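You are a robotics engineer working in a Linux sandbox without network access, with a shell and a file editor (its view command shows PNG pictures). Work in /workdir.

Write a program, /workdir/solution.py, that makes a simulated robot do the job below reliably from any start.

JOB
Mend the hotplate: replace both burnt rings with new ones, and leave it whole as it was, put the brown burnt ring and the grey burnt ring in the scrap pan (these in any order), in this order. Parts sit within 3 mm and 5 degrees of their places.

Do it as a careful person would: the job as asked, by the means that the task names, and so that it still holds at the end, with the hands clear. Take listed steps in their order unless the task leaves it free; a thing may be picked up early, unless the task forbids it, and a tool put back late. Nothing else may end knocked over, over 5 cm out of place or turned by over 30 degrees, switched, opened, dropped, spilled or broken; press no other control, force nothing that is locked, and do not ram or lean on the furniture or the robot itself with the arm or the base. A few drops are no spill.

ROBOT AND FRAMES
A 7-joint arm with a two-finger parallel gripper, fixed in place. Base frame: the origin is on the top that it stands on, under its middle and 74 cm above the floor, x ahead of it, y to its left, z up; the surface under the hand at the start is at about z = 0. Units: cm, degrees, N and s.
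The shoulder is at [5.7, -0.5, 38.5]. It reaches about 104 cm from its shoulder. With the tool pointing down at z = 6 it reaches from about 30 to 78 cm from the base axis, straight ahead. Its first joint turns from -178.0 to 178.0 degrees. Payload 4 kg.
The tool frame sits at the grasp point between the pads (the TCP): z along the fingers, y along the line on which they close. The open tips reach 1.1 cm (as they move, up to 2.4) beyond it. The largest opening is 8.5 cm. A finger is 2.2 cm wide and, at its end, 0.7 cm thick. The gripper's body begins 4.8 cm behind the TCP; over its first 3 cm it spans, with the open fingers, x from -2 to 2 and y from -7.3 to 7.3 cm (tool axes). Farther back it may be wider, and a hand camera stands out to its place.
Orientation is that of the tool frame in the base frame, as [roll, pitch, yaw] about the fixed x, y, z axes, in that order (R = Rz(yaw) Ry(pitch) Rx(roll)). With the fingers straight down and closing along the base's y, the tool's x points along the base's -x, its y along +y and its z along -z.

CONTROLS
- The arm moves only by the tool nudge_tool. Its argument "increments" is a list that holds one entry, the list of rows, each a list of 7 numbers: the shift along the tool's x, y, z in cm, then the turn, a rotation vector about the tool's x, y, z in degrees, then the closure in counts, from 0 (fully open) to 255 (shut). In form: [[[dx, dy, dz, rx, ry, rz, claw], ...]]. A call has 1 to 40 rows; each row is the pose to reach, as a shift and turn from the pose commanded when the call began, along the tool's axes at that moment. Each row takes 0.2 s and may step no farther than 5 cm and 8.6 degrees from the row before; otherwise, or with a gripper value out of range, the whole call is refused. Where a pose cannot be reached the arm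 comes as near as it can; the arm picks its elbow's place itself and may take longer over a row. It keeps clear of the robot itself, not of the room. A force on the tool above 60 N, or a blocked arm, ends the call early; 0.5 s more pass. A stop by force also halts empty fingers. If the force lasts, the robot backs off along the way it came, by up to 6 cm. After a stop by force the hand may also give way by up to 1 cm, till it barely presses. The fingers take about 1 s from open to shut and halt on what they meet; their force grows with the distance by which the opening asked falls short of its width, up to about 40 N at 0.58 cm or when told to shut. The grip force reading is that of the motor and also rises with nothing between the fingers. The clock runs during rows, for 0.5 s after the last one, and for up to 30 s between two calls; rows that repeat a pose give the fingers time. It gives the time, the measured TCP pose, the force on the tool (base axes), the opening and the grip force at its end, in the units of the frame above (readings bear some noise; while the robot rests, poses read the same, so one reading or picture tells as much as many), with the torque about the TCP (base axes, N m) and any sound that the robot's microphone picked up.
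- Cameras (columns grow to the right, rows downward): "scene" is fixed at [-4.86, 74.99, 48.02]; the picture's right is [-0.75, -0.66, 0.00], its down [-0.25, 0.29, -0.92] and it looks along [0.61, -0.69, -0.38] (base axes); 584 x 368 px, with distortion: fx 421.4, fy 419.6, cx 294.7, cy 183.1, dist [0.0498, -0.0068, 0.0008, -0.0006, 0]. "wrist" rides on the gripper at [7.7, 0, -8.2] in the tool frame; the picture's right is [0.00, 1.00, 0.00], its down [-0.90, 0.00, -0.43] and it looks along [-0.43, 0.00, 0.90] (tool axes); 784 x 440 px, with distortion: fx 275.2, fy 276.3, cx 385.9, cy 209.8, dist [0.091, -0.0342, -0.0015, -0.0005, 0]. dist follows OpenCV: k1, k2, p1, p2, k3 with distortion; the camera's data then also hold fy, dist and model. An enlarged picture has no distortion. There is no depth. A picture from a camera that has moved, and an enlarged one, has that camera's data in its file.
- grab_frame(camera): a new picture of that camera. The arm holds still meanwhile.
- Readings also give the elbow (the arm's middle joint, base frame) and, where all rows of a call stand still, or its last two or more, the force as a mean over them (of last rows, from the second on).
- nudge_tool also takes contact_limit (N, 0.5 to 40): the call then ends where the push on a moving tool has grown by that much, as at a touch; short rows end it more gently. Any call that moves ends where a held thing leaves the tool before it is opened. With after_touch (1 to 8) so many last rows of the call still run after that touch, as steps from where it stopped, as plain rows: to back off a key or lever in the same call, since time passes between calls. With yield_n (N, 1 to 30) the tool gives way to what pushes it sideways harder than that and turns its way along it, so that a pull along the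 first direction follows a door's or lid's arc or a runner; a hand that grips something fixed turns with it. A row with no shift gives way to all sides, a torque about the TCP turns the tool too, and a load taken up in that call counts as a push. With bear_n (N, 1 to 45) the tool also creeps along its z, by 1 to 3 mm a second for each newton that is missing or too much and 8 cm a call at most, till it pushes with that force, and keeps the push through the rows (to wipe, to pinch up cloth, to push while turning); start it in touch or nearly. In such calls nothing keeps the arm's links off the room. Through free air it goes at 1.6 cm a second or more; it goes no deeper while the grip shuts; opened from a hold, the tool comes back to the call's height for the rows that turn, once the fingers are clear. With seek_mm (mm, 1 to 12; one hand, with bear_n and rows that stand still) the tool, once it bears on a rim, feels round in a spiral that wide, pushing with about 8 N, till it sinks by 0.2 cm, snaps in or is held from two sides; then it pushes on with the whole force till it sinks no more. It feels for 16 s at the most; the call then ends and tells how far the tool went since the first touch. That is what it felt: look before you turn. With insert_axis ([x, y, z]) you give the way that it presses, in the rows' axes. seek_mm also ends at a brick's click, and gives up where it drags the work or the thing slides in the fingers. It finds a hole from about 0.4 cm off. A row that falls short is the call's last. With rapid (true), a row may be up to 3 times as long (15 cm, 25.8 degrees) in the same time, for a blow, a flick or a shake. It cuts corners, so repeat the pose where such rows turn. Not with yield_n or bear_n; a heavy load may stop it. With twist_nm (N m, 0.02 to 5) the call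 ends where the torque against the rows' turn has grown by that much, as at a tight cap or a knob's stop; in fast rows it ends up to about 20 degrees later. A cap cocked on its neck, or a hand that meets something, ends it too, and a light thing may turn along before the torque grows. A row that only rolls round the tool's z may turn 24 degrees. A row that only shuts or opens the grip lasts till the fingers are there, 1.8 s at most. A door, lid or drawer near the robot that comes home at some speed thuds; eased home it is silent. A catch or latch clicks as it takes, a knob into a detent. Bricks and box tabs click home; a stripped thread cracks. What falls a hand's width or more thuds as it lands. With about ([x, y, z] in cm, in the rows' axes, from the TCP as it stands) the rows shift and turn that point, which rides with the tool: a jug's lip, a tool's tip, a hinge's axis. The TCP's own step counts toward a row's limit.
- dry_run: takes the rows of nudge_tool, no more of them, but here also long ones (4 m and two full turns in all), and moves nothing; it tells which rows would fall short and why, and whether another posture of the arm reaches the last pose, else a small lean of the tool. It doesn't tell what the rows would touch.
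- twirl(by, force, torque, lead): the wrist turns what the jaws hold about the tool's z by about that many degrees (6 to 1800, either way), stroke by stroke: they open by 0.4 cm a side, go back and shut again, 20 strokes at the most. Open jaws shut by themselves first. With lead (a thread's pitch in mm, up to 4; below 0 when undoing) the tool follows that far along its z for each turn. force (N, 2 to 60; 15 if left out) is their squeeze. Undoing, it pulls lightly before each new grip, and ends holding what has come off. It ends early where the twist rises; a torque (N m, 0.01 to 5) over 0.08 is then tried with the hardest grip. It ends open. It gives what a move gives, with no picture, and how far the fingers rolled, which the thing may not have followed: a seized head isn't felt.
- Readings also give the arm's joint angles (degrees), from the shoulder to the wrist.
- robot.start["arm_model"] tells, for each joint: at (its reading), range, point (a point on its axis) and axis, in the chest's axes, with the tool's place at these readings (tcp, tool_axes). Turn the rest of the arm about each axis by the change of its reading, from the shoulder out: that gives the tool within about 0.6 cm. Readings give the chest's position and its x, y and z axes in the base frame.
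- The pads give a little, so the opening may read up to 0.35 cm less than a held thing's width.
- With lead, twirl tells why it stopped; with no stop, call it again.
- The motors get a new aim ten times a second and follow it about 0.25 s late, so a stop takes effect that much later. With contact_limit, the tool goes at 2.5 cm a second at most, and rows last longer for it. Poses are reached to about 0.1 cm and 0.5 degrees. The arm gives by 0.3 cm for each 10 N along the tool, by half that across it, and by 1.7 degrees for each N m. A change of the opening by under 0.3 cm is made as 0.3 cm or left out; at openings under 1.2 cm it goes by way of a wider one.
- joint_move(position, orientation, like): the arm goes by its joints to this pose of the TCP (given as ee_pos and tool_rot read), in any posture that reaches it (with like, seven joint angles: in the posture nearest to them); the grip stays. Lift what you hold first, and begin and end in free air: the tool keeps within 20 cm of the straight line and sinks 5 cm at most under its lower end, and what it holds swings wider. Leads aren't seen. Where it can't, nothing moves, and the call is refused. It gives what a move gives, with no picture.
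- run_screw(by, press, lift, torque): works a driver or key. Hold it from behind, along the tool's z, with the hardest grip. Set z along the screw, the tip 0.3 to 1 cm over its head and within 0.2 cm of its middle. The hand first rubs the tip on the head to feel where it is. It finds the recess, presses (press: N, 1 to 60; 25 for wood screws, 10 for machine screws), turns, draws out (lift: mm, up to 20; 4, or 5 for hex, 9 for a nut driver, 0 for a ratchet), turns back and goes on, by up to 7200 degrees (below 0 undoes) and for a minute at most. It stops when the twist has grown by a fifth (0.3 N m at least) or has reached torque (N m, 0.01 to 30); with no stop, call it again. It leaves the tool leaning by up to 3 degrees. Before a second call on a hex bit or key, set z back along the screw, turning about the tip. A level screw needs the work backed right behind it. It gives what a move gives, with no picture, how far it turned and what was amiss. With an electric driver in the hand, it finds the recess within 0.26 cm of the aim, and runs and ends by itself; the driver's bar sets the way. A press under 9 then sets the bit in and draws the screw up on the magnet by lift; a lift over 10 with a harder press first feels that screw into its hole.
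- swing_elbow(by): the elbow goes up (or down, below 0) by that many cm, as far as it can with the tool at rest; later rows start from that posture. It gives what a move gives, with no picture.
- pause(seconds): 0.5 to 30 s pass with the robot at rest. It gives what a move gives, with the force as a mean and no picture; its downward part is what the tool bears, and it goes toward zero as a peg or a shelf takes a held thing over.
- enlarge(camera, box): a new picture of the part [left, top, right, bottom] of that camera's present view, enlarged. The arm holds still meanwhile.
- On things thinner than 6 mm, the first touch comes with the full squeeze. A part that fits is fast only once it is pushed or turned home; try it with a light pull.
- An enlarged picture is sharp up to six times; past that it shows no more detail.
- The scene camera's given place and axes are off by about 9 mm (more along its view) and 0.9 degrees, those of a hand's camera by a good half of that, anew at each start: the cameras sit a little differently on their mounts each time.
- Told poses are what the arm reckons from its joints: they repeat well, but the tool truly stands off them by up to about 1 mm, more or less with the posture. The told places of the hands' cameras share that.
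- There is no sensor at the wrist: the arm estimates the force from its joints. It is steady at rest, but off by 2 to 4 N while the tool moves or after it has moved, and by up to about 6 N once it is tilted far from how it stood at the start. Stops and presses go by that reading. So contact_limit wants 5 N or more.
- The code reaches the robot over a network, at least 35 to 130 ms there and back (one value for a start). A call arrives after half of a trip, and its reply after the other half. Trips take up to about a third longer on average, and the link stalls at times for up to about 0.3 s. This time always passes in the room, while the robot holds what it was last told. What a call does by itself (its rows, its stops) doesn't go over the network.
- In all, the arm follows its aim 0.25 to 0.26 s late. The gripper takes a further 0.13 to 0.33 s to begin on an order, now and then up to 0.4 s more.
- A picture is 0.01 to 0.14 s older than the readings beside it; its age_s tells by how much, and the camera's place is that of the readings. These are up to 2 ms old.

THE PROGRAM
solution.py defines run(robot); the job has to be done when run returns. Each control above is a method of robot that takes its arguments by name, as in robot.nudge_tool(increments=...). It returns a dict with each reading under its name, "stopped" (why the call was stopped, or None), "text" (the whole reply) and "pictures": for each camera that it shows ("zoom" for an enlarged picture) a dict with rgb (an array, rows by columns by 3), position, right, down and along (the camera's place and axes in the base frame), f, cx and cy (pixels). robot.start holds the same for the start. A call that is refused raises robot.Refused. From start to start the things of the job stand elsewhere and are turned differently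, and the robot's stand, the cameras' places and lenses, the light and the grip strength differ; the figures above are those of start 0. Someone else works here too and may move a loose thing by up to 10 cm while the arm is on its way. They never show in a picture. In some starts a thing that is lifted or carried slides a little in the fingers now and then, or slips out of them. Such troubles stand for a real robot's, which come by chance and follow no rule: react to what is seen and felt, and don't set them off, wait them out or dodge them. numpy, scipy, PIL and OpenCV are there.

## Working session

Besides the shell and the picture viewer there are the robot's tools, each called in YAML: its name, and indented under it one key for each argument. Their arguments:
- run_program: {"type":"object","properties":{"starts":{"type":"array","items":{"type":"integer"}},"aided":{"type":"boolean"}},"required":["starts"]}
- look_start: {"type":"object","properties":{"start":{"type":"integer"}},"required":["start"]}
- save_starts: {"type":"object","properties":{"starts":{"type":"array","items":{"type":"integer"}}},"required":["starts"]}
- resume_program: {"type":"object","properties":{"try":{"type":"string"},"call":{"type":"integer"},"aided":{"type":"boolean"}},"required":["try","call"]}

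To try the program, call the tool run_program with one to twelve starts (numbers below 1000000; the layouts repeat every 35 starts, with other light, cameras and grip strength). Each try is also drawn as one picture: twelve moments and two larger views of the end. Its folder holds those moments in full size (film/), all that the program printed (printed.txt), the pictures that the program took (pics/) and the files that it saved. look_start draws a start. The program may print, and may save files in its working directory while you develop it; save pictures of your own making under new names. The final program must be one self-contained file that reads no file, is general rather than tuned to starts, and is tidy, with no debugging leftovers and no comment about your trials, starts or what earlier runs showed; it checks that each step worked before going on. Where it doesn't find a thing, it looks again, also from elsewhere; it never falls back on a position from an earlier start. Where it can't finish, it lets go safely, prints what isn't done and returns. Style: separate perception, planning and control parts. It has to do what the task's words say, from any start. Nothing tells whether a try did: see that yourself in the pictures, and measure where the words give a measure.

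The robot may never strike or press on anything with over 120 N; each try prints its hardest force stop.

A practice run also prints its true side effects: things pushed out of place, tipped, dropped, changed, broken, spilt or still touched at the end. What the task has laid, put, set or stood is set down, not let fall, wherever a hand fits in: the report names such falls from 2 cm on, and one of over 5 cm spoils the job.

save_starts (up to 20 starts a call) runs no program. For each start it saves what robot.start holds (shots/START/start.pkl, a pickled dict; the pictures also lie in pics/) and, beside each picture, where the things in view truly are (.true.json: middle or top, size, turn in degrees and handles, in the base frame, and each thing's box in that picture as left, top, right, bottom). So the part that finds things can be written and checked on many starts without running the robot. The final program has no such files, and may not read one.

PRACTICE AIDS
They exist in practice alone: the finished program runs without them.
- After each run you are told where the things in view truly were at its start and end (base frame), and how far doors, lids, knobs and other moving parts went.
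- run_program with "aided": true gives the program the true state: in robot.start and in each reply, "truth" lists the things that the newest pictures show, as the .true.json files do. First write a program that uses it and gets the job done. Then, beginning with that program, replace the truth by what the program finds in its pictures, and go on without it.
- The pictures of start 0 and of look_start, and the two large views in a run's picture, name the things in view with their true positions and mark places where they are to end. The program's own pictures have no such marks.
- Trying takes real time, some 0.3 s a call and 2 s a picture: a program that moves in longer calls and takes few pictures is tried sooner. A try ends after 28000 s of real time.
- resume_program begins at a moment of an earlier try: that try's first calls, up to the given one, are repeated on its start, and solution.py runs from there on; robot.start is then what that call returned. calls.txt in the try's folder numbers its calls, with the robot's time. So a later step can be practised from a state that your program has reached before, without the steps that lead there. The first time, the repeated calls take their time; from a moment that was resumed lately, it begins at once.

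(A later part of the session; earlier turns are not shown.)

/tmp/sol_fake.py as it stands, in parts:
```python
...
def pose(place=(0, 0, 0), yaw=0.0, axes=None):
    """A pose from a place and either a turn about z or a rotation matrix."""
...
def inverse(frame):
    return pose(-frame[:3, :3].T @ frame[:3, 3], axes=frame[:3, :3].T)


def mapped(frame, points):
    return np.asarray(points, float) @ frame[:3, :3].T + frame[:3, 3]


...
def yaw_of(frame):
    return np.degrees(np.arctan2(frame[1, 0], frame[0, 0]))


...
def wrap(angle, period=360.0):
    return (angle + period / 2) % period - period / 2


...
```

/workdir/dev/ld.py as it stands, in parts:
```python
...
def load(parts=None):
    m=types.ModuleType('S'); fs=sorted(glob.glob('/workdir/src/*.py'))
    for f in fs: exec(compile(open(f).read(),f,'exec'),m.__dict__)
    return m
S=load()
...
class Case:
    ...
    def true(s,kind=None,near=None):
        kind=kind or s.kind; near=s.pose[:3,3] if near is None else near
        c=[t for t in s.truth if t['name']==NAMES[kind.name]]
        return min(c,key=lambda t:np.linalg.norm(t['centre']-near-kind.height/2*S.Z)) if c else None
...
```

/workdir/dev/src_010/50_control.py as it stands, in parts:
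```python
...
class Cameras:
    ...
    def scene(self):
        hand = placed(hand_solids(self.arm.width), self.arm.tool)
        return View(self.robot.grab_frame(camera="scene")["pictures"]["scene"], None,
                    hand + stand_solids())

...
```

```bash
cd /workdir; cat src/50_control.py; cat dev/ld.py; cat runs/018_start32/cases.txt | tail -12 | cut -c1-200; ls runs/018_start32/pics | tail -30
```

```text
# ----------------------------------------------------------------------------
# Control: the arm and the cameras
# ----------------------------------------------------------------------------

MOST_ROWS, MOST_TURN = 40, 140
TOUCH_FORCE, BUMP_FORCE = 9.0, 16.0


class Mishap(Exception):
    """Something went otherwise than planned; the step can be tried again."""


class Failure(Exception):
    """A step cannot be done."""


def paced(leg, stride):
    """Rows for a leg: at most stride of its small steps apart, and closer at both ends."""
    ramp = [min(stride, 1 + 2 * k) for k in range(stride // 2 + 1)]
    count = 1
    while True:
        steps = [ramp[min(k, count - 1 - k, len(ramp) - 1)] for k in range(count)]
        if sum(steps) >= len(leg):
            return [leg[int(np.ceil(len(leg) * done / sum(steps))) - 1] for done in np.cumsum(steps)]
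        count += 1


class Arm:
    """Moves the tool along planned paths, works the fingers and keeps track of a held part."""

    def __init__(self, robot, layout):
        self.robot, self.layout, self.reading = robot, layout, robot.start
        self.reach = Reach(robot.start)
        self.opening, self.held, self.hold, self.grip = FULL_OPENING, None, None, None

    @property
    def tool(self):
        turn = Rotation.from_euler("xyz", self.reading["tool_rot"], degrees=True)
        return pose(self.reading["ee_pos"], axes=turn.as_matrix())

    @property
    def width(self):
        return self.reading["width"]

    @property
    def is_twisted(self):
        """Whether the arm has worked its way into a posture in which its joints soon run out."""
        first, _, third = self.reading["joint angles"][:3]
        return abs(first - self.reach.bearing(self.tool)) > 90 or abs(third) > 110

    def note(self, reply):
        """Take in a reply's readings; raises a mishap if the held part has gone."""
        self.reading, part = reply, self.held
        if part is not None:
            part.pose = self.tool @ self.grip
            if self.width < self.hold.width - 0.8 or "left the tool" in (reply["stopped"] or ""):
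                self.held, part.astray, part.fallen = None, True, True
                raise Mishap(f"the {part.kind.name} slipped out of the fingers")

    def rows(self, path):
        """The poses as steps from where the tool is, with turns that run on past a half turn."""
        claw = int(round(255 * (1 - self.opening / FULL_OPENING)))
        back, rows, turn = inverse(self.tool), [], np.zeros(3)
        for tool in path:
            step = untwist(back @ tool)
            turn = min((step[3:], step[3:] - 360 * unit(step[3:])),
                       key=lambda option: np.linalg.norm(option - turn))
            rows.append([round(float(value), 3) for value in (*step[:3], *turn)] + [claw])
        return rows

    def send(self, rows, **guards):
        """Run the rows; False if the call was stopped."""
        self.note(self.robot.nudge_tool(increments=[rows], **guards))
        return not self.reading["stopped"]

    def can_follow(self, legs):
        """Whether the arm reaches every pose of a path without meeting itself."""
        stride = max(sum(len(leg) for leg in legs) // (MOST_ROWS - len(legs)) + 1, 8)
        path = [tool for leg in legs for tool in leg[::-stride][::-1]]
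        try:
            return "would fall short" not in self.robot.dry_run(increments=[self.rows(path)])["text"]
        except self.robot.Refused:
            return False

    def follow(self, legs, stride=6, **guards):
        """Follow a path; False if the arm was stopped or fell short."""
        path = [tool for leg in legs for tool in paced(leg, stride)]
        while path:
            rows = list(itertools.takewhile(lambda row: np.linalg.norm(row[3:6]) < MOST_TURN,
                                            self.rows(path[:MOST_ROWS])))
            if not self.send(rows, **guards) or not is_near(self.tool, path[len(rows) - 1], 1.5, 3.0):
                return False
            path = path[len(rows):]
        return True

    def go(self, *tools, stride=4, **guards):
        """Go straight to one pose after another."""
        return self.follow([sweep(start, end, self.reach)
                            for start, end in zip((self.tool, *tools), tools)], stride, **guards)

    def ways(self, start, end, opening, part=None, grip=None):
        """Paths between two poses for the hand, empty or with a part in it."""
        body, lanes = hand_body(opening), []
        if part is not None:
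            body = body.holding(part.kind, grip)
            lanes = [] if part.kind is GRATE else self.layout.lanes(start, end)
        return routes(start, end, body, self.layout.solids(without=part), self.reach, lanes)

    def travel(self, tool):
        """Go to a pose round what is in the way; False if there is no path to it."""
        opening = self.opening if self.held is None else self.hold.width
        for legs in self.ways(self.tool, tool, opening, self.held, self.grip):
            if self.can_follow(legs):
                if not self.follow(legs):
                    raise Mishap("the arm was stopped on its way")
                return True
        return False

    def rise(self, by):
        """Go up, and where the arm does not reach that, also back along the fingers."""
        for back in (0, by / 2, by):
            tool = shifted(self.tool, by * Z - back * self.tool[:3, 2])
            if self.can_follow([sweep(self.tool, tool, self.reach)]):
                return self.go(tool)
        return False

    def lookout(self, bearing):
        """Go high over the bench by the joints, into a posture with the elbow up; False if it can't."""
        tool = hand_pose(40 * heading(bearing) + (TALLEST + 10) * Z, bearing, 20)
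        if self.tool[2, 3] < tool[2, 3] - 3 and not self.travel(tool):
            return False
        like = [self.reach.bearing(tool), 45, -20, 90, 0, 45, self.reach.roll(tool) + 10]
        angles = Rotation.from_matrix(tool[:3, :3]).as_euler("xyz", degrees=True)
        try:
            self.note(self.robot.joint_move(position=tool[:3, 3].tolist(), orientation=angles.tolist(),
                                            like=[float(angle) for angle in like]))
        except self.robot.Refused:
            return False
        return not self.reading["stopped"]

    def set_fingers(self, opening):
        if opening != self.opening:
            self.opening = opening
            self.send(self.rows([self.tool]))

    def take(self, part, hold):
        """Shut the fingers; whether they have the part as meant."""
        self.set_fingers(0.0)
        if abs(self.width - hold.width) > 0.4:
            return False
        self.held, self.hold = part, hold
        self.grip = squared(inverse(self.tool) @ part.pose, hold)
        return True

    def let_go(self):
        self.held = None
        self.set_fingers(self.hold.width + RELEASE_GAP)


class Cameras:
    """Takes pictures, and knows how the hand's camera truly sits on its mount."""

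    def __init__(self, robot, arm):
        self.robot, self.arm, self.mount = robot, arm, np.eye(4)
        self.lens = View(robot.start["pictures"]["wrist"])
        self.in_tool = inverse(arm.tool) @ self.lens.told

    def from_hand(self, picture):
        fingers = finger_solids(self.arm.width)
        return View(picture, self.mount, placed(fingers, self.arm.tool) + stand_solids())

    def wide(self):
        return self.from_hand(self.robot.grab_frame(camera="wrist")["pictures"]["wrist"])

    def close(self, places, radius):
        """An enlarged picture of what lies within a radius of the places."""
        points = np.concatenate([place + radius * heading(np.arange(0, 360, 30)) for place in places])
        pixels = self.lens.project(points, self.arm.tool @ self.in_tool @ self.mount)
        pixels = pixels[pixels[:, 0] > -1e3]
        if len(pixels):
            low, high = (np.clip(corner, 0, self.lens.size).astype(int)
                         for corner in (pixels.min(axis=0), pixels.max(axis=0)))
            if (high - low).min() > 20:
                reply = self.robot.enlarge(camera="wrist", box=[*low.tolist(), *high.tolist()])
                return self.from_hand(reply["pictures"]["zoom"])
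        return self.wide()


import glob,pickle,types,sys
def load(parts=None):
    m=types.ModuleType('S'); fs=sorted(glob.glob('/workdir/src/*.py'))
    for f in fs: exec(compile(open(f).read(),f,'exec'),m.__dict__)
    return m
S=load()
import numpy as np, cv2
def draw(view,items,scale=1,gamma=.7):
    im=(255*(view.rgb[...,::-1]/255)**gamma).astype(np.uint8); im=cv2.resize(im,None,fx=scale,fy=scale,interpolation=cv2.INTER_CUBIC)
    for shape,frame,*sol in items:
        span=max(0.08*view.pixels_per_cm(frame[:3,3]),1.3)
        sc=S.EdgeScan(view,shape,frame,span,sol[0] if sol else ())
        ok=sc.edges(0.,span)[1]>sc.CLEAR
        for p,o in zip(sc.pixels,ok): cv2.circle(im,tuple(np.rint(((p+.5)*scale-.5)*8).astype(int)),9,(0,255,0) if o else (0,0,255),-1,cv2.LINE_AA,3)
    return im
def mont(ims,cols,w,out='/workdir/pics/m1.png'):
    ims=[cv2.resize(i,(w,int(i.shape[0]*w/i.shape[1])),interpolation=cv2.INTER_AREA) for i in ims]; h=max(i.shape[0] for i in ims)
    M=np.zeros((h*((len(ims)+cols-1)//cols),w*cols,3),np.uint8)
    for k,i in enumerate(ims): M[h*(k//cols):h*(k//cols)+i.shape[0],w*(k%cols):w*(k%cols+1)]=i
    cv2.imwrite(out,M)
def oldview(path,w=8.5):
    d=pickle.load(open(path,'rb')); T=S.pose(d['p'][0],axes=d['p'][1])
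    return S.View(d['pic'],blockers=S.placed(S.finger_solids(w),T))
_rec={}
def rec(run):
    if run not in _rec:
        _rec.clear(); _rec[run]=pickle.load(open(glob.glob(f'/workdir/runs/{run}*/rec.pkl')[0] if '/' not in run else run+'/rec.pkl','rb'))
    return _rec[run]
def folder(run): return glob.glob(f'/workdir/runs/{run}*')[0]
def pic(run,n):
    R=rec(run); r=R[n][2]; p=dict(list(r['pictures'].values())[0])
    k=sum(1 for x in R[1:n] if isinstance(x[2],dict) and x[2].get('pictures'))
    fs=sorted(glob.glob(folder(run)+'/pics/*.png'),key=lambda f:int(f.split('/')[-1].split('_')[0]))[2:]
    p['rgb']=cv2.imread(fs[k])[...,::-1]; return p,r
def view(run,n,mount=None):
    p,r=pic(run,n); T=S.pose(r['ee_pos'],axes=S.Rotation.from_euler('xyz',r['tool_rot'],degrees=True).as_matrix())
    v=S.View(p,mount,S.placed(S.finger_solids(r['width']),T)+S.stand_solids()); v.truth=r.get('truth'); v.tool=T; return v
np.set_printoptions(suppress=True,linewidth=170)
import json
def V(run,n,mount=None,w=None):
    f=glob.glob(f'/workdir/runs/{run}*/pics/{n:03d}_*.png')[-1][:-4]; p=json.load(open(f+'.json')); p['rgb']=cv2.imread(f+'.png')[...,::-1]
    v=S.View(p,mount)
    if w is not None:
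        l=json.load(open(glob.glob(f'/workdir/runs/{run}*/pics/000_wrist.json')[0]))
        ax=np.array([[0,1,0],[-0.903,0,-0.43],[-0.43,0,0.903]]).T
        T=v.told@S.inverse(S.pose([7.7,0,-8.2],axes=ax)); v.blockers=S.placed(S.finger_solids(w),T)+S.stand_solids(); v.tool=T
    return v
KINDS={k.name:k for k in (S.NEW_RING,S.BURNT_RING,S.CAP,S.GRATE)}
NAMES = {'new ring': 'new flame ring', 'burnt ring': 'burnt ring', 'cap': 'burner cap', 'grate': 'pan grate'}
class Case:
    def __init__(s,run,d,f):
        s.run,s.file=run,f; s.tag=None
        for k,v in d.items(): setattr(s,k,np.array(v) if k in('tool','mount','pose','pan','hotplate') and v is not None else v)
        if s.tag: s.kind=KINDS[s.kind]
    def view(s,mount=None):
        p=json.load(open(s.file[:-4]+'.json')); p['rgb']=cv2.imread(s.file)[...,::-1]
        return S.View(p,s.mount if mount is None else mount,S.placed(S.finger_solids(s.width),s.tool)+S.stand_solids())
    def layout(s):
        L=S.Layout(); L.hotplate,L.pan=s.hotplate,s.pan
        for k,p in s.others: L.parts.append(S.Part(KINDS[k],np.array(p)))
        return L
    def true(s,kind=None,near=None):
        kind=kind or s.kind; near=s.pose[:3,3] if near is None else near
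        c=[t for t in s.truth if t['name']==NAMES[kind.name]]
        return min(c,key=lambda t:np.linalg.norm(t['centre']-near-kind.height/2*S.Z)) if c else None
def cases(run):
    out=[]
    for d in sorted(glob.glob(f'/workdir/runs/{run}*')):
        fs=sorted(glob.glob(d+'/pics/*.png'),key=lambda f:int(f.split('/')[-1].split('_')[0]))[2:]
        try: L=open(d+'/cases.txt').read().splitlines()
        except OSError: continue
        for l in L:
            c=json.loads(l)
            if c['pic']<=len(fs): out.append(Case(d.split('/')[-1],c,fs[c['pic']-1]))
    return out
def case(run,n): return [c for c in cases(run) if c.n==n][0]
def fmt(f): return '(%.2f %.2f %.2f y%.1f t%.1f)' % (*f[:3, 3], S.yaw_of(f), S.tilt_of(f))
{"n": 335, "pic": 75, "tool": [[0.8402, 0.4955, 0.2204, 70.18], [0.4792, -0.8686, 0.1257, 12.72], [0.2538, -0.0, -0.9673, 18.0], [0.0, 0.0, 0.0, 1.0]], "width": 8.51, "mount": [[0.9999, 0.01, 0.0072, 
{"n": 338, "pic": 76, "tool": [[-0.0034, 1.0, 0.0061, 72.6], [0.9664, 0.0017, 0.2571, 11.31], [0.2571, 0.0067, -0.9664, 18.13], [0.0, 0.0, 0.0, 1.0]], "width": 8.51, "mount": [[0.9999, 0.01, 0.0072, 0
{"n": 341, "pic": 77, "tool": [[0.4776, 0.8697, 0.1247, 71.98], [0.8406, -0.4936, 0.223, 12.93], [0.2554, -0.0017, -0.9668, 33.58], [0.0, 0.0, 0.0, 1.0]], "width": 8.51, "mount": [[0.9999, 0.01, 0.007
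{"n": 344, "pic": 78, "tool": [[0.965, 0.0022, 0.2622, 71.31], [0.0017, -1.0, 0.0022, 14.03], [0.2622, -0.0017, -0.965, 33.52], [0.0, 0.0, 0.0, 1.0]], "width": 8.51, "mount": [[0.9999, 0.01, 0.0072, 0
{"n": 347, "pic": 79, "tool": [[0.9677, 0.0026, 0.2521, 51.77], [0.0017, -1.0, 0.0039, 22.0], [0.2521, -0.0034, -0.9677, 23.55], [0.0, 0.0, 0.0, 1.0]], "width": 8.51, "mount": [[0.9999, 0.01, 0.0072, 
{"n": 350, "pic": 80, "tool": [[0.4844, 0.8645, 0.1343, 53.39], [0.8357, -0.5027, 0.2213, 19.06], [0.2588, 0.0051, -0.9659, 23.46], [0.0, 0.0, 0.0, 1.0]], "width": 8.51, "mount": [[0.9999, 0.01, 0.007
{"n": 353, "pic": 81, "tool": [[0.4832, 0.866, 0.1286, 33.3], [0.8369, -0.5, 0.2227, 19.06], [0.2571, 0.0, -0.9664, 23.48], [0.0, 0.0, 0.0, 1.0]], "width": 8.51, "mount": [[0.9999, 0.01, 0.0072, 0.503
{"n": 356, "pic": 82, "tool": [[-0.4798, 0.868, -0.1279, 36.63], [0.8378, 0.4966, 0.2269, 19.11], [0.2605, 0.0017, -0.9655, 23.44], [0.0, 0.0, 0.0, 1.0]], "width": 8.51, "mount": [[0.9999, 0.01, 0.007
{"n": 361, "pic": 83, "tool": [[-0.6141, 0.7053, 0.3543, 41.93], [0.6119, 0.709, -0.3506, 40.68], [-0.4985, 0.0015, -0.8669, 10.79], [0.0, 0.0, 0.0, 1.0]], "width": 7.03, "mount": [[0.9999, 0.01, 0.00
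{"n": 368, "pic": 84, "tool": [[-0.7639, 0.4671, 0.4453, 80.88], [0.4062, 0.8842, -0.2308, 24.67], [-0.5015, 0.0045, -0.8651, 6.99], [0.0, 0.0, 0.0, 1.0]], "width": 5.4, "mount": [[0.9999, 0.01, 0.007
{"n": 369, "pic": 85, "tool": [[-0.7639, 0.4671, 0.4453, 80.88], [0.4062, 0.8842, -0.2308, 24.67], [-0.5015, 0.0045, -0.8651, 6.99], [0.0, 0.0, 0.0, 1.0]], "width": 5.4, "mount": [[0.9999, 0.01, 0.007
{"n": 374, "pic": 86, "tool": [[-0.768, 0.4579, 0.4478, 78.78], [0.3964, 0.889, -0.2292, 25.99], [-0.503, 0.0015, -0.8643, 11.07], [0.0, 0.0, 0.0, 1.0]], "width": 6.03, "mount": [[0.9999, 0.01, 0.0072
369_zoom.json
369_zoom.png
372_zoom.json
372_zoom.png
375_zoom.json
375_zoom.png
378_zoom.json
378_zoom.png
382_zoom.json
382_zoom.png
385_zoom.json
385_zoom.png
388_zoom.json
388_zoom.png
391_zoom.json
391_zoom.png
395_zoom.json
395_zoom.png
398_zoom.json
398_zoom.png
401_zoom.json
401_zoom.png
406_zoom.json
406_zoom.png
414_zoom.json
414_zoom.png
415_zoom.json
415_zoom.png
420_zoom.json
420_zoom.png
```

View /workdir/runs/018_start32/film.png

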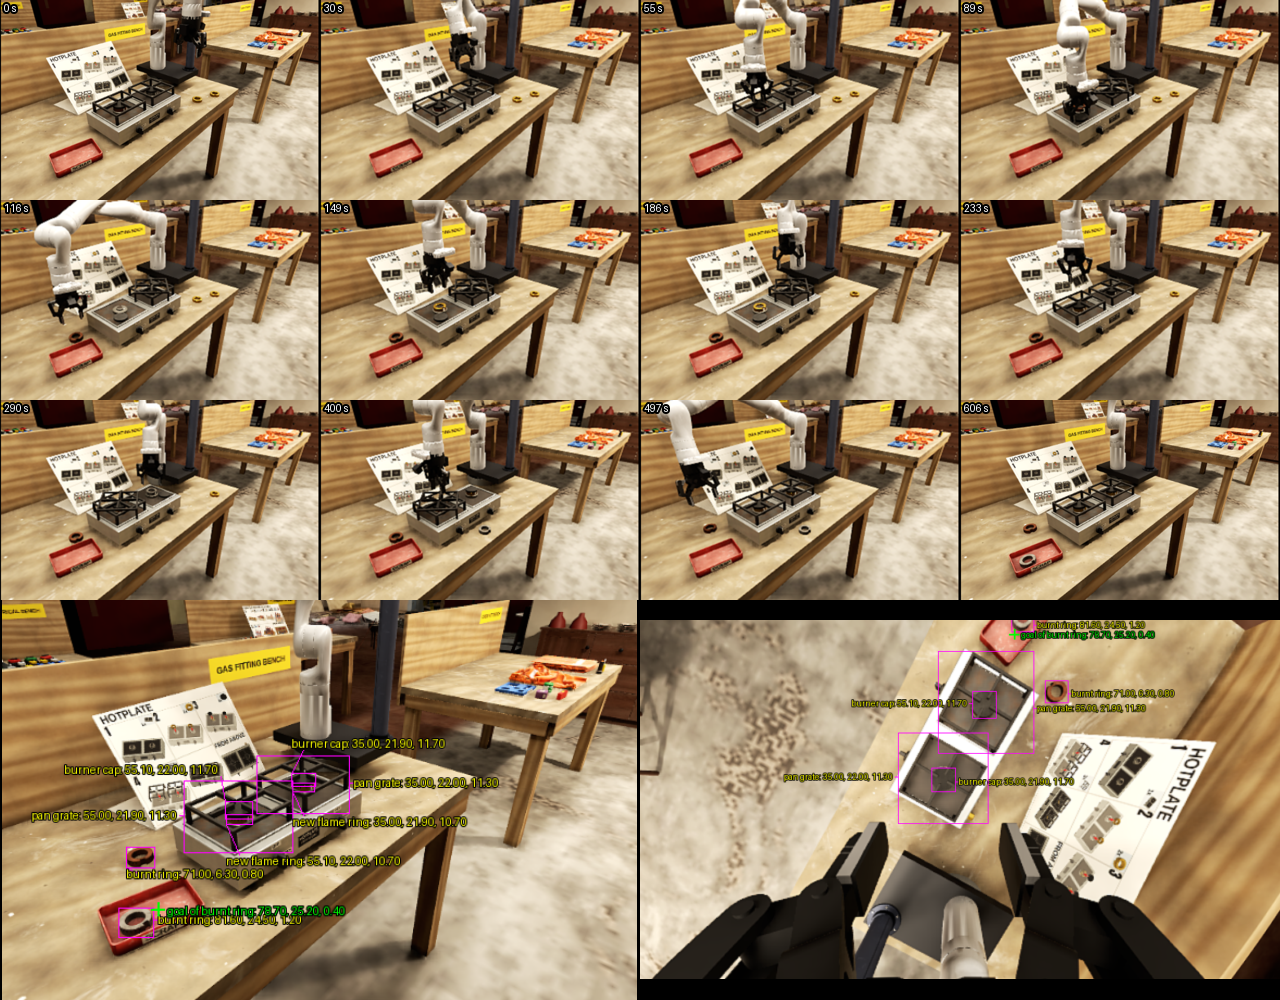

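```bash
cd /workdir; ls shots | head -50 | tr '\n' ' '; ls shots/0 shots/0/pics; python3 - <<'E'
import json,glob
d=json.load(open(glob.glob('/workdir/shots/32/**/*scene.true.json',recursive=True)[0]))
print(json.dumps(d)[:2500])
E
sed -n 1,80p dev/fake.py | cut -c1-220
```

```text
0 1 10 11 12 13 14 15 16 17 18 19 2 20 21 22 23 24 25 26 27 28 29 3 30 31 32 33 34 4 5 6 7 8 9 shots/0:
pics
start.pkl

shots/0/pics:
000_scene.json
000_scene.png
000_scene.true.json
000_wrist.json
000_wrist.png
000_wrist.true.json
{"time_s": 0.0, "things": [{"name": "new flame ring", "centre": [10.6, 34.0, 0.8], "size": [5.2, 5.2, 1.6], "yaw": -126.0, "tilt": 0, "foot_top_z": [0.0, 1.6], "box": [352, 177, 370, 189]}, {"name": "burner cap", "centre": [55.0, 22.0, 11.7], "size": [5.8, 5.8, 1.5], "yaw": 180.0, "tilt": 0, "foot_top_z": [10.9, 12.4], "box": [205, 185, 230, 201]}, {"name": "pan grate", "centre": [55.0, 22.0, 11.3], "size": [16.0, 16.0, 5.5], "yaw": 180.0, "tilt": 0, "foot_top_z": [8.5, 14.0], "box": [167, 166, 267, 232]}, {"name": "new flame ring", "centre": [-1.8, 38.1, 0.8], "size": [5.2, 5.2, 1.6], "yaw": 125.0, "tilt": 0, "foot_top_z": [0.0, 1.6], "box": [384, 167, 402, 179]}, {"name": "burner cap", "centre": [35.0, 22.0, 11.7], "size": [5.8, 5.8, 1.5], "yaw": 180.0, "tilt": 0, "foot_top_z": [10.9, 12.4], "box": [267, 159, 288, 171]}, {"name": "pan grate", "centre": [35.0, 22.0, 11.3], "size": [16.0, 16.0, 5.5], "yaw": 180.0, "tilt": 0, "foot_top_z": [8.5, 14.0], "box": [234, 143, 319, 196]}, {"name": "burnt ring", "centre": [55.0, 22.0, 10.7], "size": [5.2, 5.2, 1.6], "yaw": 180.0, "tilt": 0, "foot_top_z": [9.9, 11.5], "box": [207, 197, 230, 206]}, {"name": "burnt ring", "centre": [35.0, 22.0, 10.7], "size": [5.2, 5.2, 1.6], "yaw": 180.0, "tilt": 0, "foot_top_z": [9.9, 11.5],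 "box": [267, 169, 287, 176]}, {"name": "scrap", "top": [78.7, 25.2, 0.4], "size": [15.4, 10.4], "yaw": 167.0}, {"name": "salvaged hotplate right knob", "centre": [35.0, 34.1, 4.5], "handles": [[35.0, 35.0, 4.5]], "moves": "turns", "axis": [0.0, -1.0, 0.0], "pivot": [35.0, 33.0, 4.5], "now": 0.0, "shut_open": [0.0, 90.0], "box": [305, 197, 318, 212]}, {"name": "salvaged hotplate", "centre": [45.0, 21.0, 5.6], "size": [40.0, 24.0, 11.1], "yaw": 180.0, "tilt": 0, "foot_top_z": [0.0, 11.1], "box": [156, 154, 331, 268]}, {"name": "salvaged hotplate left knob", "centre": [55.0, 34.1, 4.5], "handles": [[55.0, 35.0, 4.5]], "moves": "turns", "axis": [0.0, -1.0, 0.0], "pivot": [55.0, 33.0, 4.5], "now": 0.0, "shut_open": [0.0, 90.0], "box": [248, 231, 262, 248]}]}
"""Planner test: perfect arm, perception replaced by the truth.  N or N:seed (with slips)."""
import sys,json,pickle,os,time,numpy as np
os.makedirs(f'/tmp/fk{os.getpid()}',exist_ok=True); os.chdir(f'/tmp/fk{os.getpid()}'); G={}
exec(compile(open(os.environ.get('SOL','/workdir/solution.py')).read(),'solution.py','exec'),G); globals().update({k:v for k,v in G.items() if not k.startswith('__')})
class Fake:
    class Refused(Exception): pass
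    def __init__(s,n):
        s.start=pickle.load(open(f'/workdir/shots/{n}/start.pkl','rb')); s.r={k:v for k,v in s.start.items() if k not in('pictures','arm_model')}
        s.T=pose(s.r['ee_pos'],axes=Rotation.from_euler('xyz',s.r['tool_rot'],degrees=True).as_matrix()); s.w=8.5; s.t=0; s.want=0
        s.th={}; s.slip=1e9; s.carried=0; s.reach=Reach(s.start); s.r['stopped']=None; s.gone=False
        for c in('scene','wrist'):
            for t in json.load(open(f'/workdir/shots/{n}/pics/000_{c}.true.json'))['things']: s.th[(t['name'],tuple(t.get('centre',t.get('top'))))]=t
    def rep(s): return dict(s.r,**{'joint angles':[s.reach.bearing(s.T),40,0,90,0,0,0]},ee_pos=s.T[:3,3].round(2).tolist(),tool_rot=Rotation.from_matrix(s.T[:3,:3]).as_euler('xyz',degrees=True).round(1).tolist(),width=s.
    def nudge_tool(s,increments,**k):
        R=np.array(increments[0]); assert len(R)<=40
        d=np.diff(np.vstack([np.zeros(6),R[:,:6]]),axis=0)
        assert np.linalg.norm(d[:,:3],axis=1).max()<=5 and np.linalg.norm(d[:,3:],axis=1).max()<=8.6,(np.linalg.norm(d[:,:3],axis=1).max(),np.linalg.norm(d[:,3:],axis=1).max())
        if R[-1,6]==255 and s.want and len(R)>1:
            if s.carried+len(R)>s.slip:
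                R=R[:max(int(s.slip-s.carried),1)]; s.want=0; s.slip=s.rng.uniform(10,400)+s.carried
            s.carried+=len(R)
        s.T=s.T@twist(R[-1,:6]); s.w=8.5*(1-R[-1,6]/255) if R[-1,6]<255 else s.want; s.t+=.5+.2*len(R); return s.rep()
    def dry_run(s,increments):
        assert len(increments[0])<=40
        ok=all(s.reach.near<np.linalg.norm(s.reach.wrist(s.T@twist(r[:6])))<s.reach.far for r in increments[0])
        return {'text':'ok' if ok else 'would fall short'}
    def joint_move(s,position,orientation,like): s.T=pose(position,axes=Rotation.from_euler('xyz',orientation,degrees=True).as_matrix()); return s.rep()
take=Arm.take
def go(arg):
    n,_,seed=arg.partition(':'); n=int(n)
    f=Fake(n); L=lambda name:[t for t in f.th.values() if t['name']==name]; rng=f.rng=np.random.default_rng(int(seed or 0)*100+n)
    if seed: f.slip=rng.uniform(2,300)
    def hot(s):
        s.arm.go(at_height(s.arm.tool,46)); s.arm.lookout(0)
        g=L('pan grate'); s.layout.hotplate=pose([*np.mean([t['centre'][:2] for t in g],axis=0),0],g[0]['yaw']-90)
        s.layout.parts=[Part(k,s.layout.seat(b,k),b) for b in BURNERS for k in (BURNT_RING,CAP,GRATE)]
    def loose(s):
        p=L('scrap'); s.layout.pan=pose([*p[0]['top'][:2],0],p[0]['yaw']) if p else s.layout.hotplate@pose([10,-35,0],90)
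        s.layout.parts+=[Part(NEW_RING,pose([*t['centre'][:2],0],t['yaw']-90)) for t in L('new flame ring')]
        if seed and rng.random()<.3:
            r=s.layout.parts[-1]; home=r.pose
            while True:
                r.pose=shifted(home,rng.uniform(3,10)*heading(rng.uniform(0,360))); P=surface_points(placed(r.kind.solids,r.pose),.6)
                if min(so.distance(P).min() for so in s.layout.solids(r))>1.5 and mapped(inverse(s.layout.hotplate),r.pose[:3,3])[0]<19: break
    def tk(s,p,h): f.want=h.width; return take(s,p,h)
    def search(s,p):
        if not list(s.visits(at_height(p.pose,11 if s.layout.burner_at(at_height(p.pose,9)) is not None else 0)[:3,3],13+p.kind.radius,2)): print('NO VIEW')
        last=p.pose; sol=s.layout.solids(p)
        for _ in range(300):
            g=pose(last[:3,3]+[*rng.normal(0,1.2+_/60,2),0],yaw_of(last)+rng.normal(0,5 if p.kind is GRATE else 20)); P=surface_points(placed(p.kind.solids,g),.4)
            if p.kind is CAP: P=np.vstack([P,mapped(g,1.5*heading(np.arange(0,360,30)))])
            d=lambda dz:min(min(so.distance(P-dz*Z).min() for so in sol),(P[:,2]-dz).min())
            if d(0)<0: continue
            dz=0
            while d(dz)>.03: dz+=d(dz)
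            g=shifted(g,-dz*Z); lv=min(s.layout.levels(p.kind,g),key=lambda z:abs(z-g[2,3]))
            if abs(lv-g[2,3])<.45: g=at_height(g,lv); break
            if p.kind is GRATE or g[2,3]>13: break
        p.pose,p.astray=g,False
    Arm.take=tk; Scout.find_hotplate=hot; Scout.find_loose_things=loose; Scout.see=lambda s,p:True; Scout.see_grip=lambda s:None; Scout.see_pan=lambda s:True
    Scout.search=search; Scout.inspect=Scout.search_pan=lambda s:None; Scout.is_bench=lambda s,f:1.
    t=time.process_time(); so=sys.stdout; sys.stdout=open('/dev/null','w'); run(f); sys.stdout=so; T=open('log.txt').read().splitlines(); open(f'/tmp/fake_{arg}.txt','w').write('\n'.join(T))
    def show(l):
        w=l.split()
        if l.startswith('PLAN'): return w[1][0]+('-NONE' if 'none' in l else w[w.index('lean')+1]+'w'*(float(w[w.index('open')+1])<3)+'_'*('bench' in l)+'T'*('TIGHT' in l)+'S'*(' side ' in l))
        if 'slipped' in l: return '*'
        if l.startswith('PRINT The hot'): return 'OK'
        if l.startswith(('PRINT','Trace',' PUT F')) or 'Error' in l: return '['+l[:130]+']'
    print(arg,'cpu %.0f t %.0f'%(time.process_time()-t,f.t),*filter(None,map(show,T)),flush=True)
for a in sys.argv[1:]: go(a)
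```

```bash
cd /workdir; kill 5215; python3 - <<'E'
import json,glob,numpy as np
import sys; sys.path.insert(0,'dev')
from ld import *
names=set()
for n in range(35):
    th={}
    for c in('scene','wrist'):
        for t in json.load(open(f'/workdir/shots/{n}/pics/000_{c}.true.json'))['things']: th[(t['name'],tuple(t.get('centre',t.get('top'))))]=t
    L=lambda name:[t for t in th.values() if t['name']==name]
    g=L('pan grate'); H=S.pose([*np.mean([t['centre'][:2] for t in g],axis=0),0],g[0]['yaw']-90)
    rel=lambda p:S.mapped(S.inverse(H),p).round(1)[:2].tolist()
    other=[t for t in th.values() if t['name'] not in('new flame ring','burner cap','pan grate','burnt ring','scrap','salvaged hotplate','salvaged hotplate left knob','salvaged hotplate right knob')]
    print(n,'H',H[:2,3].round(0),round(S.yaw_of(H)),'robot',rel([0,0,0]),'pan',[rel(t['top']) for t in L('scrap')],'rings',[rel(t['centre']) for t in L('new flame ring')],[(t['name'],rel(t.get('centre',t.get('top'))),t.get('size'),round(S.wrap(t.get('yaw',0)-S.yaw_of(H)))) for t in other])
E
```

```text
0 H [50.  7.] 90 robot [-7.0, 50.0] pan [[9.2, -32.2]] rings [[20.1, 23.9], [7.7, 31.3]] [('leaflet', [-36.6, 1.8], [42.0, 19.3, 26.5], 81)]
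1 H [45. 12.] 90 robot [-12.0, 45.0] pan [[11.4, -38.5]] rings [[9.9, 27.5], [11.8, 42.7]] [('leaflet', [-34.9, 0.2], [42.0, 19.3, 26.5], 86)]
2 H [40. -9.] 45 robot [-22.0, 35.0] pan [[12.4, -36.1]] rings [[16.8, 29.1], [7.4, 32.9]] []
3 H [45. 17.] 90 robot [-17.0, 45.0] pan [[10.3, -37.8]] rings [[18.8, 1.0], [11.7, 28.5]] []
4 H [45.  2.] 90 robot [-2.0, 45.0] pan [[2.3, -31.9]] rings [[16.6, 11.6], [15.5, 30.1]] []
5 H [50. 12.] 90 robot [-12.0, 50.0] pan [[11.7, -33.1]] rings [[17.8, 12.8], [11.6, 27.3]] [('leaflet', [-26.3, -9.2], [42.0, 19.3, 26.5], 90)]
6 H [45. 17.] 90 robot [-17.0, 45.0] pan [[8.8, -33.8]] rings [[11.1, 27.7], [11.5, 40.9]] []
7 H [50. 12.] 90 robot [-12.0, 50.0] pan [[-0.3, -31.7]] rings [[17.2, 16.1], [14.3, 29.7]] [('leaflet', [-30.9, 5.1], [42.0, 19.3, 26.5], 104), ('scrap pan', [-0.3, -31.7], [16.0, 11.0, 3.0], 82)]
8 H [50. 12.] 90 robot [-12.0, 50.0] pan [[10.9, -35.6]] rings [[7.7, 29.0], [16.6, 32.0]] []
9 H [50.  7.] 90 robot [-7.0, 50.0] pan [[7.9, -36.8]] rings [[15.7, 25.2], [6.7, 28.1]] []
10 H [35. 17.] 90 robot [-17.0, 35.0] pan [[5.6, -37.5]] rings [[16.5, 2.4], [15.7, 15.0]] [('leaflet', [-34.3, -4.9], [42.0, 19.3, 26.5], 84)]
11 H [40. 12.] 90 robot [-12.0, 40.0] pan [[9.6, -36.2]] rings [[19.2, 7.9], [14.1, 29.3]] [('leaflet', [-29.7, -2.2], [42.0, 19.3, 26.5], 87)]
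12 H [50. 12.] 90 robot [-12.0, 50.0] pan [[3.7, -35.6]] rings [[13.4, 27.9], [17.2, 7.5]] []
13 H [ 47. -23.] 45 robot [-17.0, 50.0] pan [[10.5, -35.6]] rings [[13.6, 33.5], [16.1, 15.3]] []
14 H [30. 40.] 135 robot [-7.0, 50.0] pan [[0.5, -33.2]] rings [[13.2, 27.5], [16.2, 40.4]] [('leaflet', [-26.9, -10.7], [42.0, 19.3, 26.5], 83)]
15 H [40.  7.] 90 robot [-7.0, 40.0] pan [[4.7, -35.9]] rings [[16.2, 9.8], [16.3, 26.0]] [('scrap pan', [4.7, -35.9], [16.0, 11.0, 3.0], 54)]
16 H [ 50. -17.] -90 robot [-17.0, -50.0] pan [[10.5, -31.5]] rings [[17.5, 17.9], [3.7, 44.8]] [('scrap pan', [10.5, -31.5], [16.0, 11.0, 3.0], 91)]
17 H [ 40. -16.] 45 robot [-17.0, 40.0] pan [[8.9, -31.5]] rings [[16.2, 9.4], [10.5, 28.2]] []
18 H [40. 12.] 90 robot [-12.0, 40.0] pan [] rings [[16.8, 24.3], [18.6, 6.3]] []
19 H [ 50. -17.] -90 robot [-17.0, -50.0] pan [[7.2, -36.9]] rings [[8.9, 34.1], [16.6, 18.0]] [('scrap pan', [7.2, -36.9], [16.0, 11.0, 3.0], 65)]
20 H [ 45. -12.] -90 robot [-12.0, -45.0] pan [[13.9, -34.6]] rings [[7.1, 26.8], [18.4, 27.6]] [('leaflet', [-35.8, -1.2], [42.0, 19.3, 26.5], 80)]
21 H [50. 12.] 90 robot [-12.0, 50.0] pan [[6.6, -30.5]] rings [[15.9, 9.0], [14.1, 28.4]] [('leaflet', [-30.1, -3.5], [42.0, 19.3, 26.5], 99)]
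22 H [50. 17.] 90 robot [-17.0, 50.0] pan [[0.7, -30.4]] rings [[16.1, 27.3], [16.1, 10.9]] []
23 H [50. 17.] 90 robot [-17.0, 50.0] pan [[9.1, -35.3]] rings [[4.0, 32.3], [14.6, 34.6]] [('leaflet', [-31.4, 3.8], [42.0, 19.3, 26.5], 101)]
24 H [47. -9.] 45 robot [-27.0, 40.0] pan [[12.3, -30.9]] rings [[5.8, 25.0], [17.2, 25.6]] [('leaflet', [-27.2, -8.7], [42.0, 19.3, 26.5], 83)]
25 H [45. 17.] 90 robot [-17.0, 45.0] pan [[7.6, -35.1]] rings [[17.5, 8.1], [11.3, 28.9]] [('leaflet', [-38.9, -8.4], [42.0, 19.3, 26.5], 95)]
26 H [50.  2.] 90 robot [-2.0, 50.0] pan [[8.6, -35.3]] rings [[16.8, 25.4], [8.5, 31.7]] [('leaflet', [-31.0, 0.9], [42.0, 19.3, 26.5], 89)]
27 H [45. 22.] 90 robot [-22.0, 45.0] pan [[9.1, -36.6]] rings [[18.7, 11.1], [8.0, 28.4]] [('leaflet', [-26.6, -9.0], [42.0, 19.3, 26.5], 86)]
28 H [47. -9.] 45 robot [-27.0, 40.0] pan [[10.5, -31.4]] rings [[10.6, 37.4], [16.8, 15.6]] [('leaflet', [-25.9, -1.2], [42.0, 19.3, 26.5], 92), ('scrap pan', [10.5, -31.4], [16.0, 11.0, 3.0], 86)]
29 H [50. 12.] 90 robot [-12.0, 50.0] pan [[2.8, -36.7]] rings [[17.6, 3.3], [10.0, 33.4]] [('leaflet', [-31.8, 2.6], [42.0, 19.3, 26.5], 105)]
30 H [45. 12.] 90 robot [-12.0, 45.0] pan [[10.8, -32.3]] rings [[12.3, 29.2], [4.4, 27.0]] []
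31 H [47. -2.] 45 robot [-32.0, 35.0] pan [[-0.4, -35.5]] rings [[9.8, 32.0], [19.3, 33.2]] []
32 H [45. 22.] 90 robot [-22.0, 45.0] pan [[3.2, -33.7]] rings [[12.0, 34.4], [16.1, 46.8]] []
33 H [50. 17.] 90 robot [-17.0, 50.0] pan [[0.5, -36.6]] rings [[18.8, 8.1], [12.3, 34.3]] []
34 H [50. 12.] 90 robot [-12.0, 50.0] pan [[3.1, -31.1]] rings [[16.8, 20.3], [16.0, 33.2]] [('leaflet', [-25.4, 9.2], [42.0, 19.3, 26.5], 87), ('scrap pan', [3.1, -31.1], [16.0, 11.0, 3.0], 113)]
```

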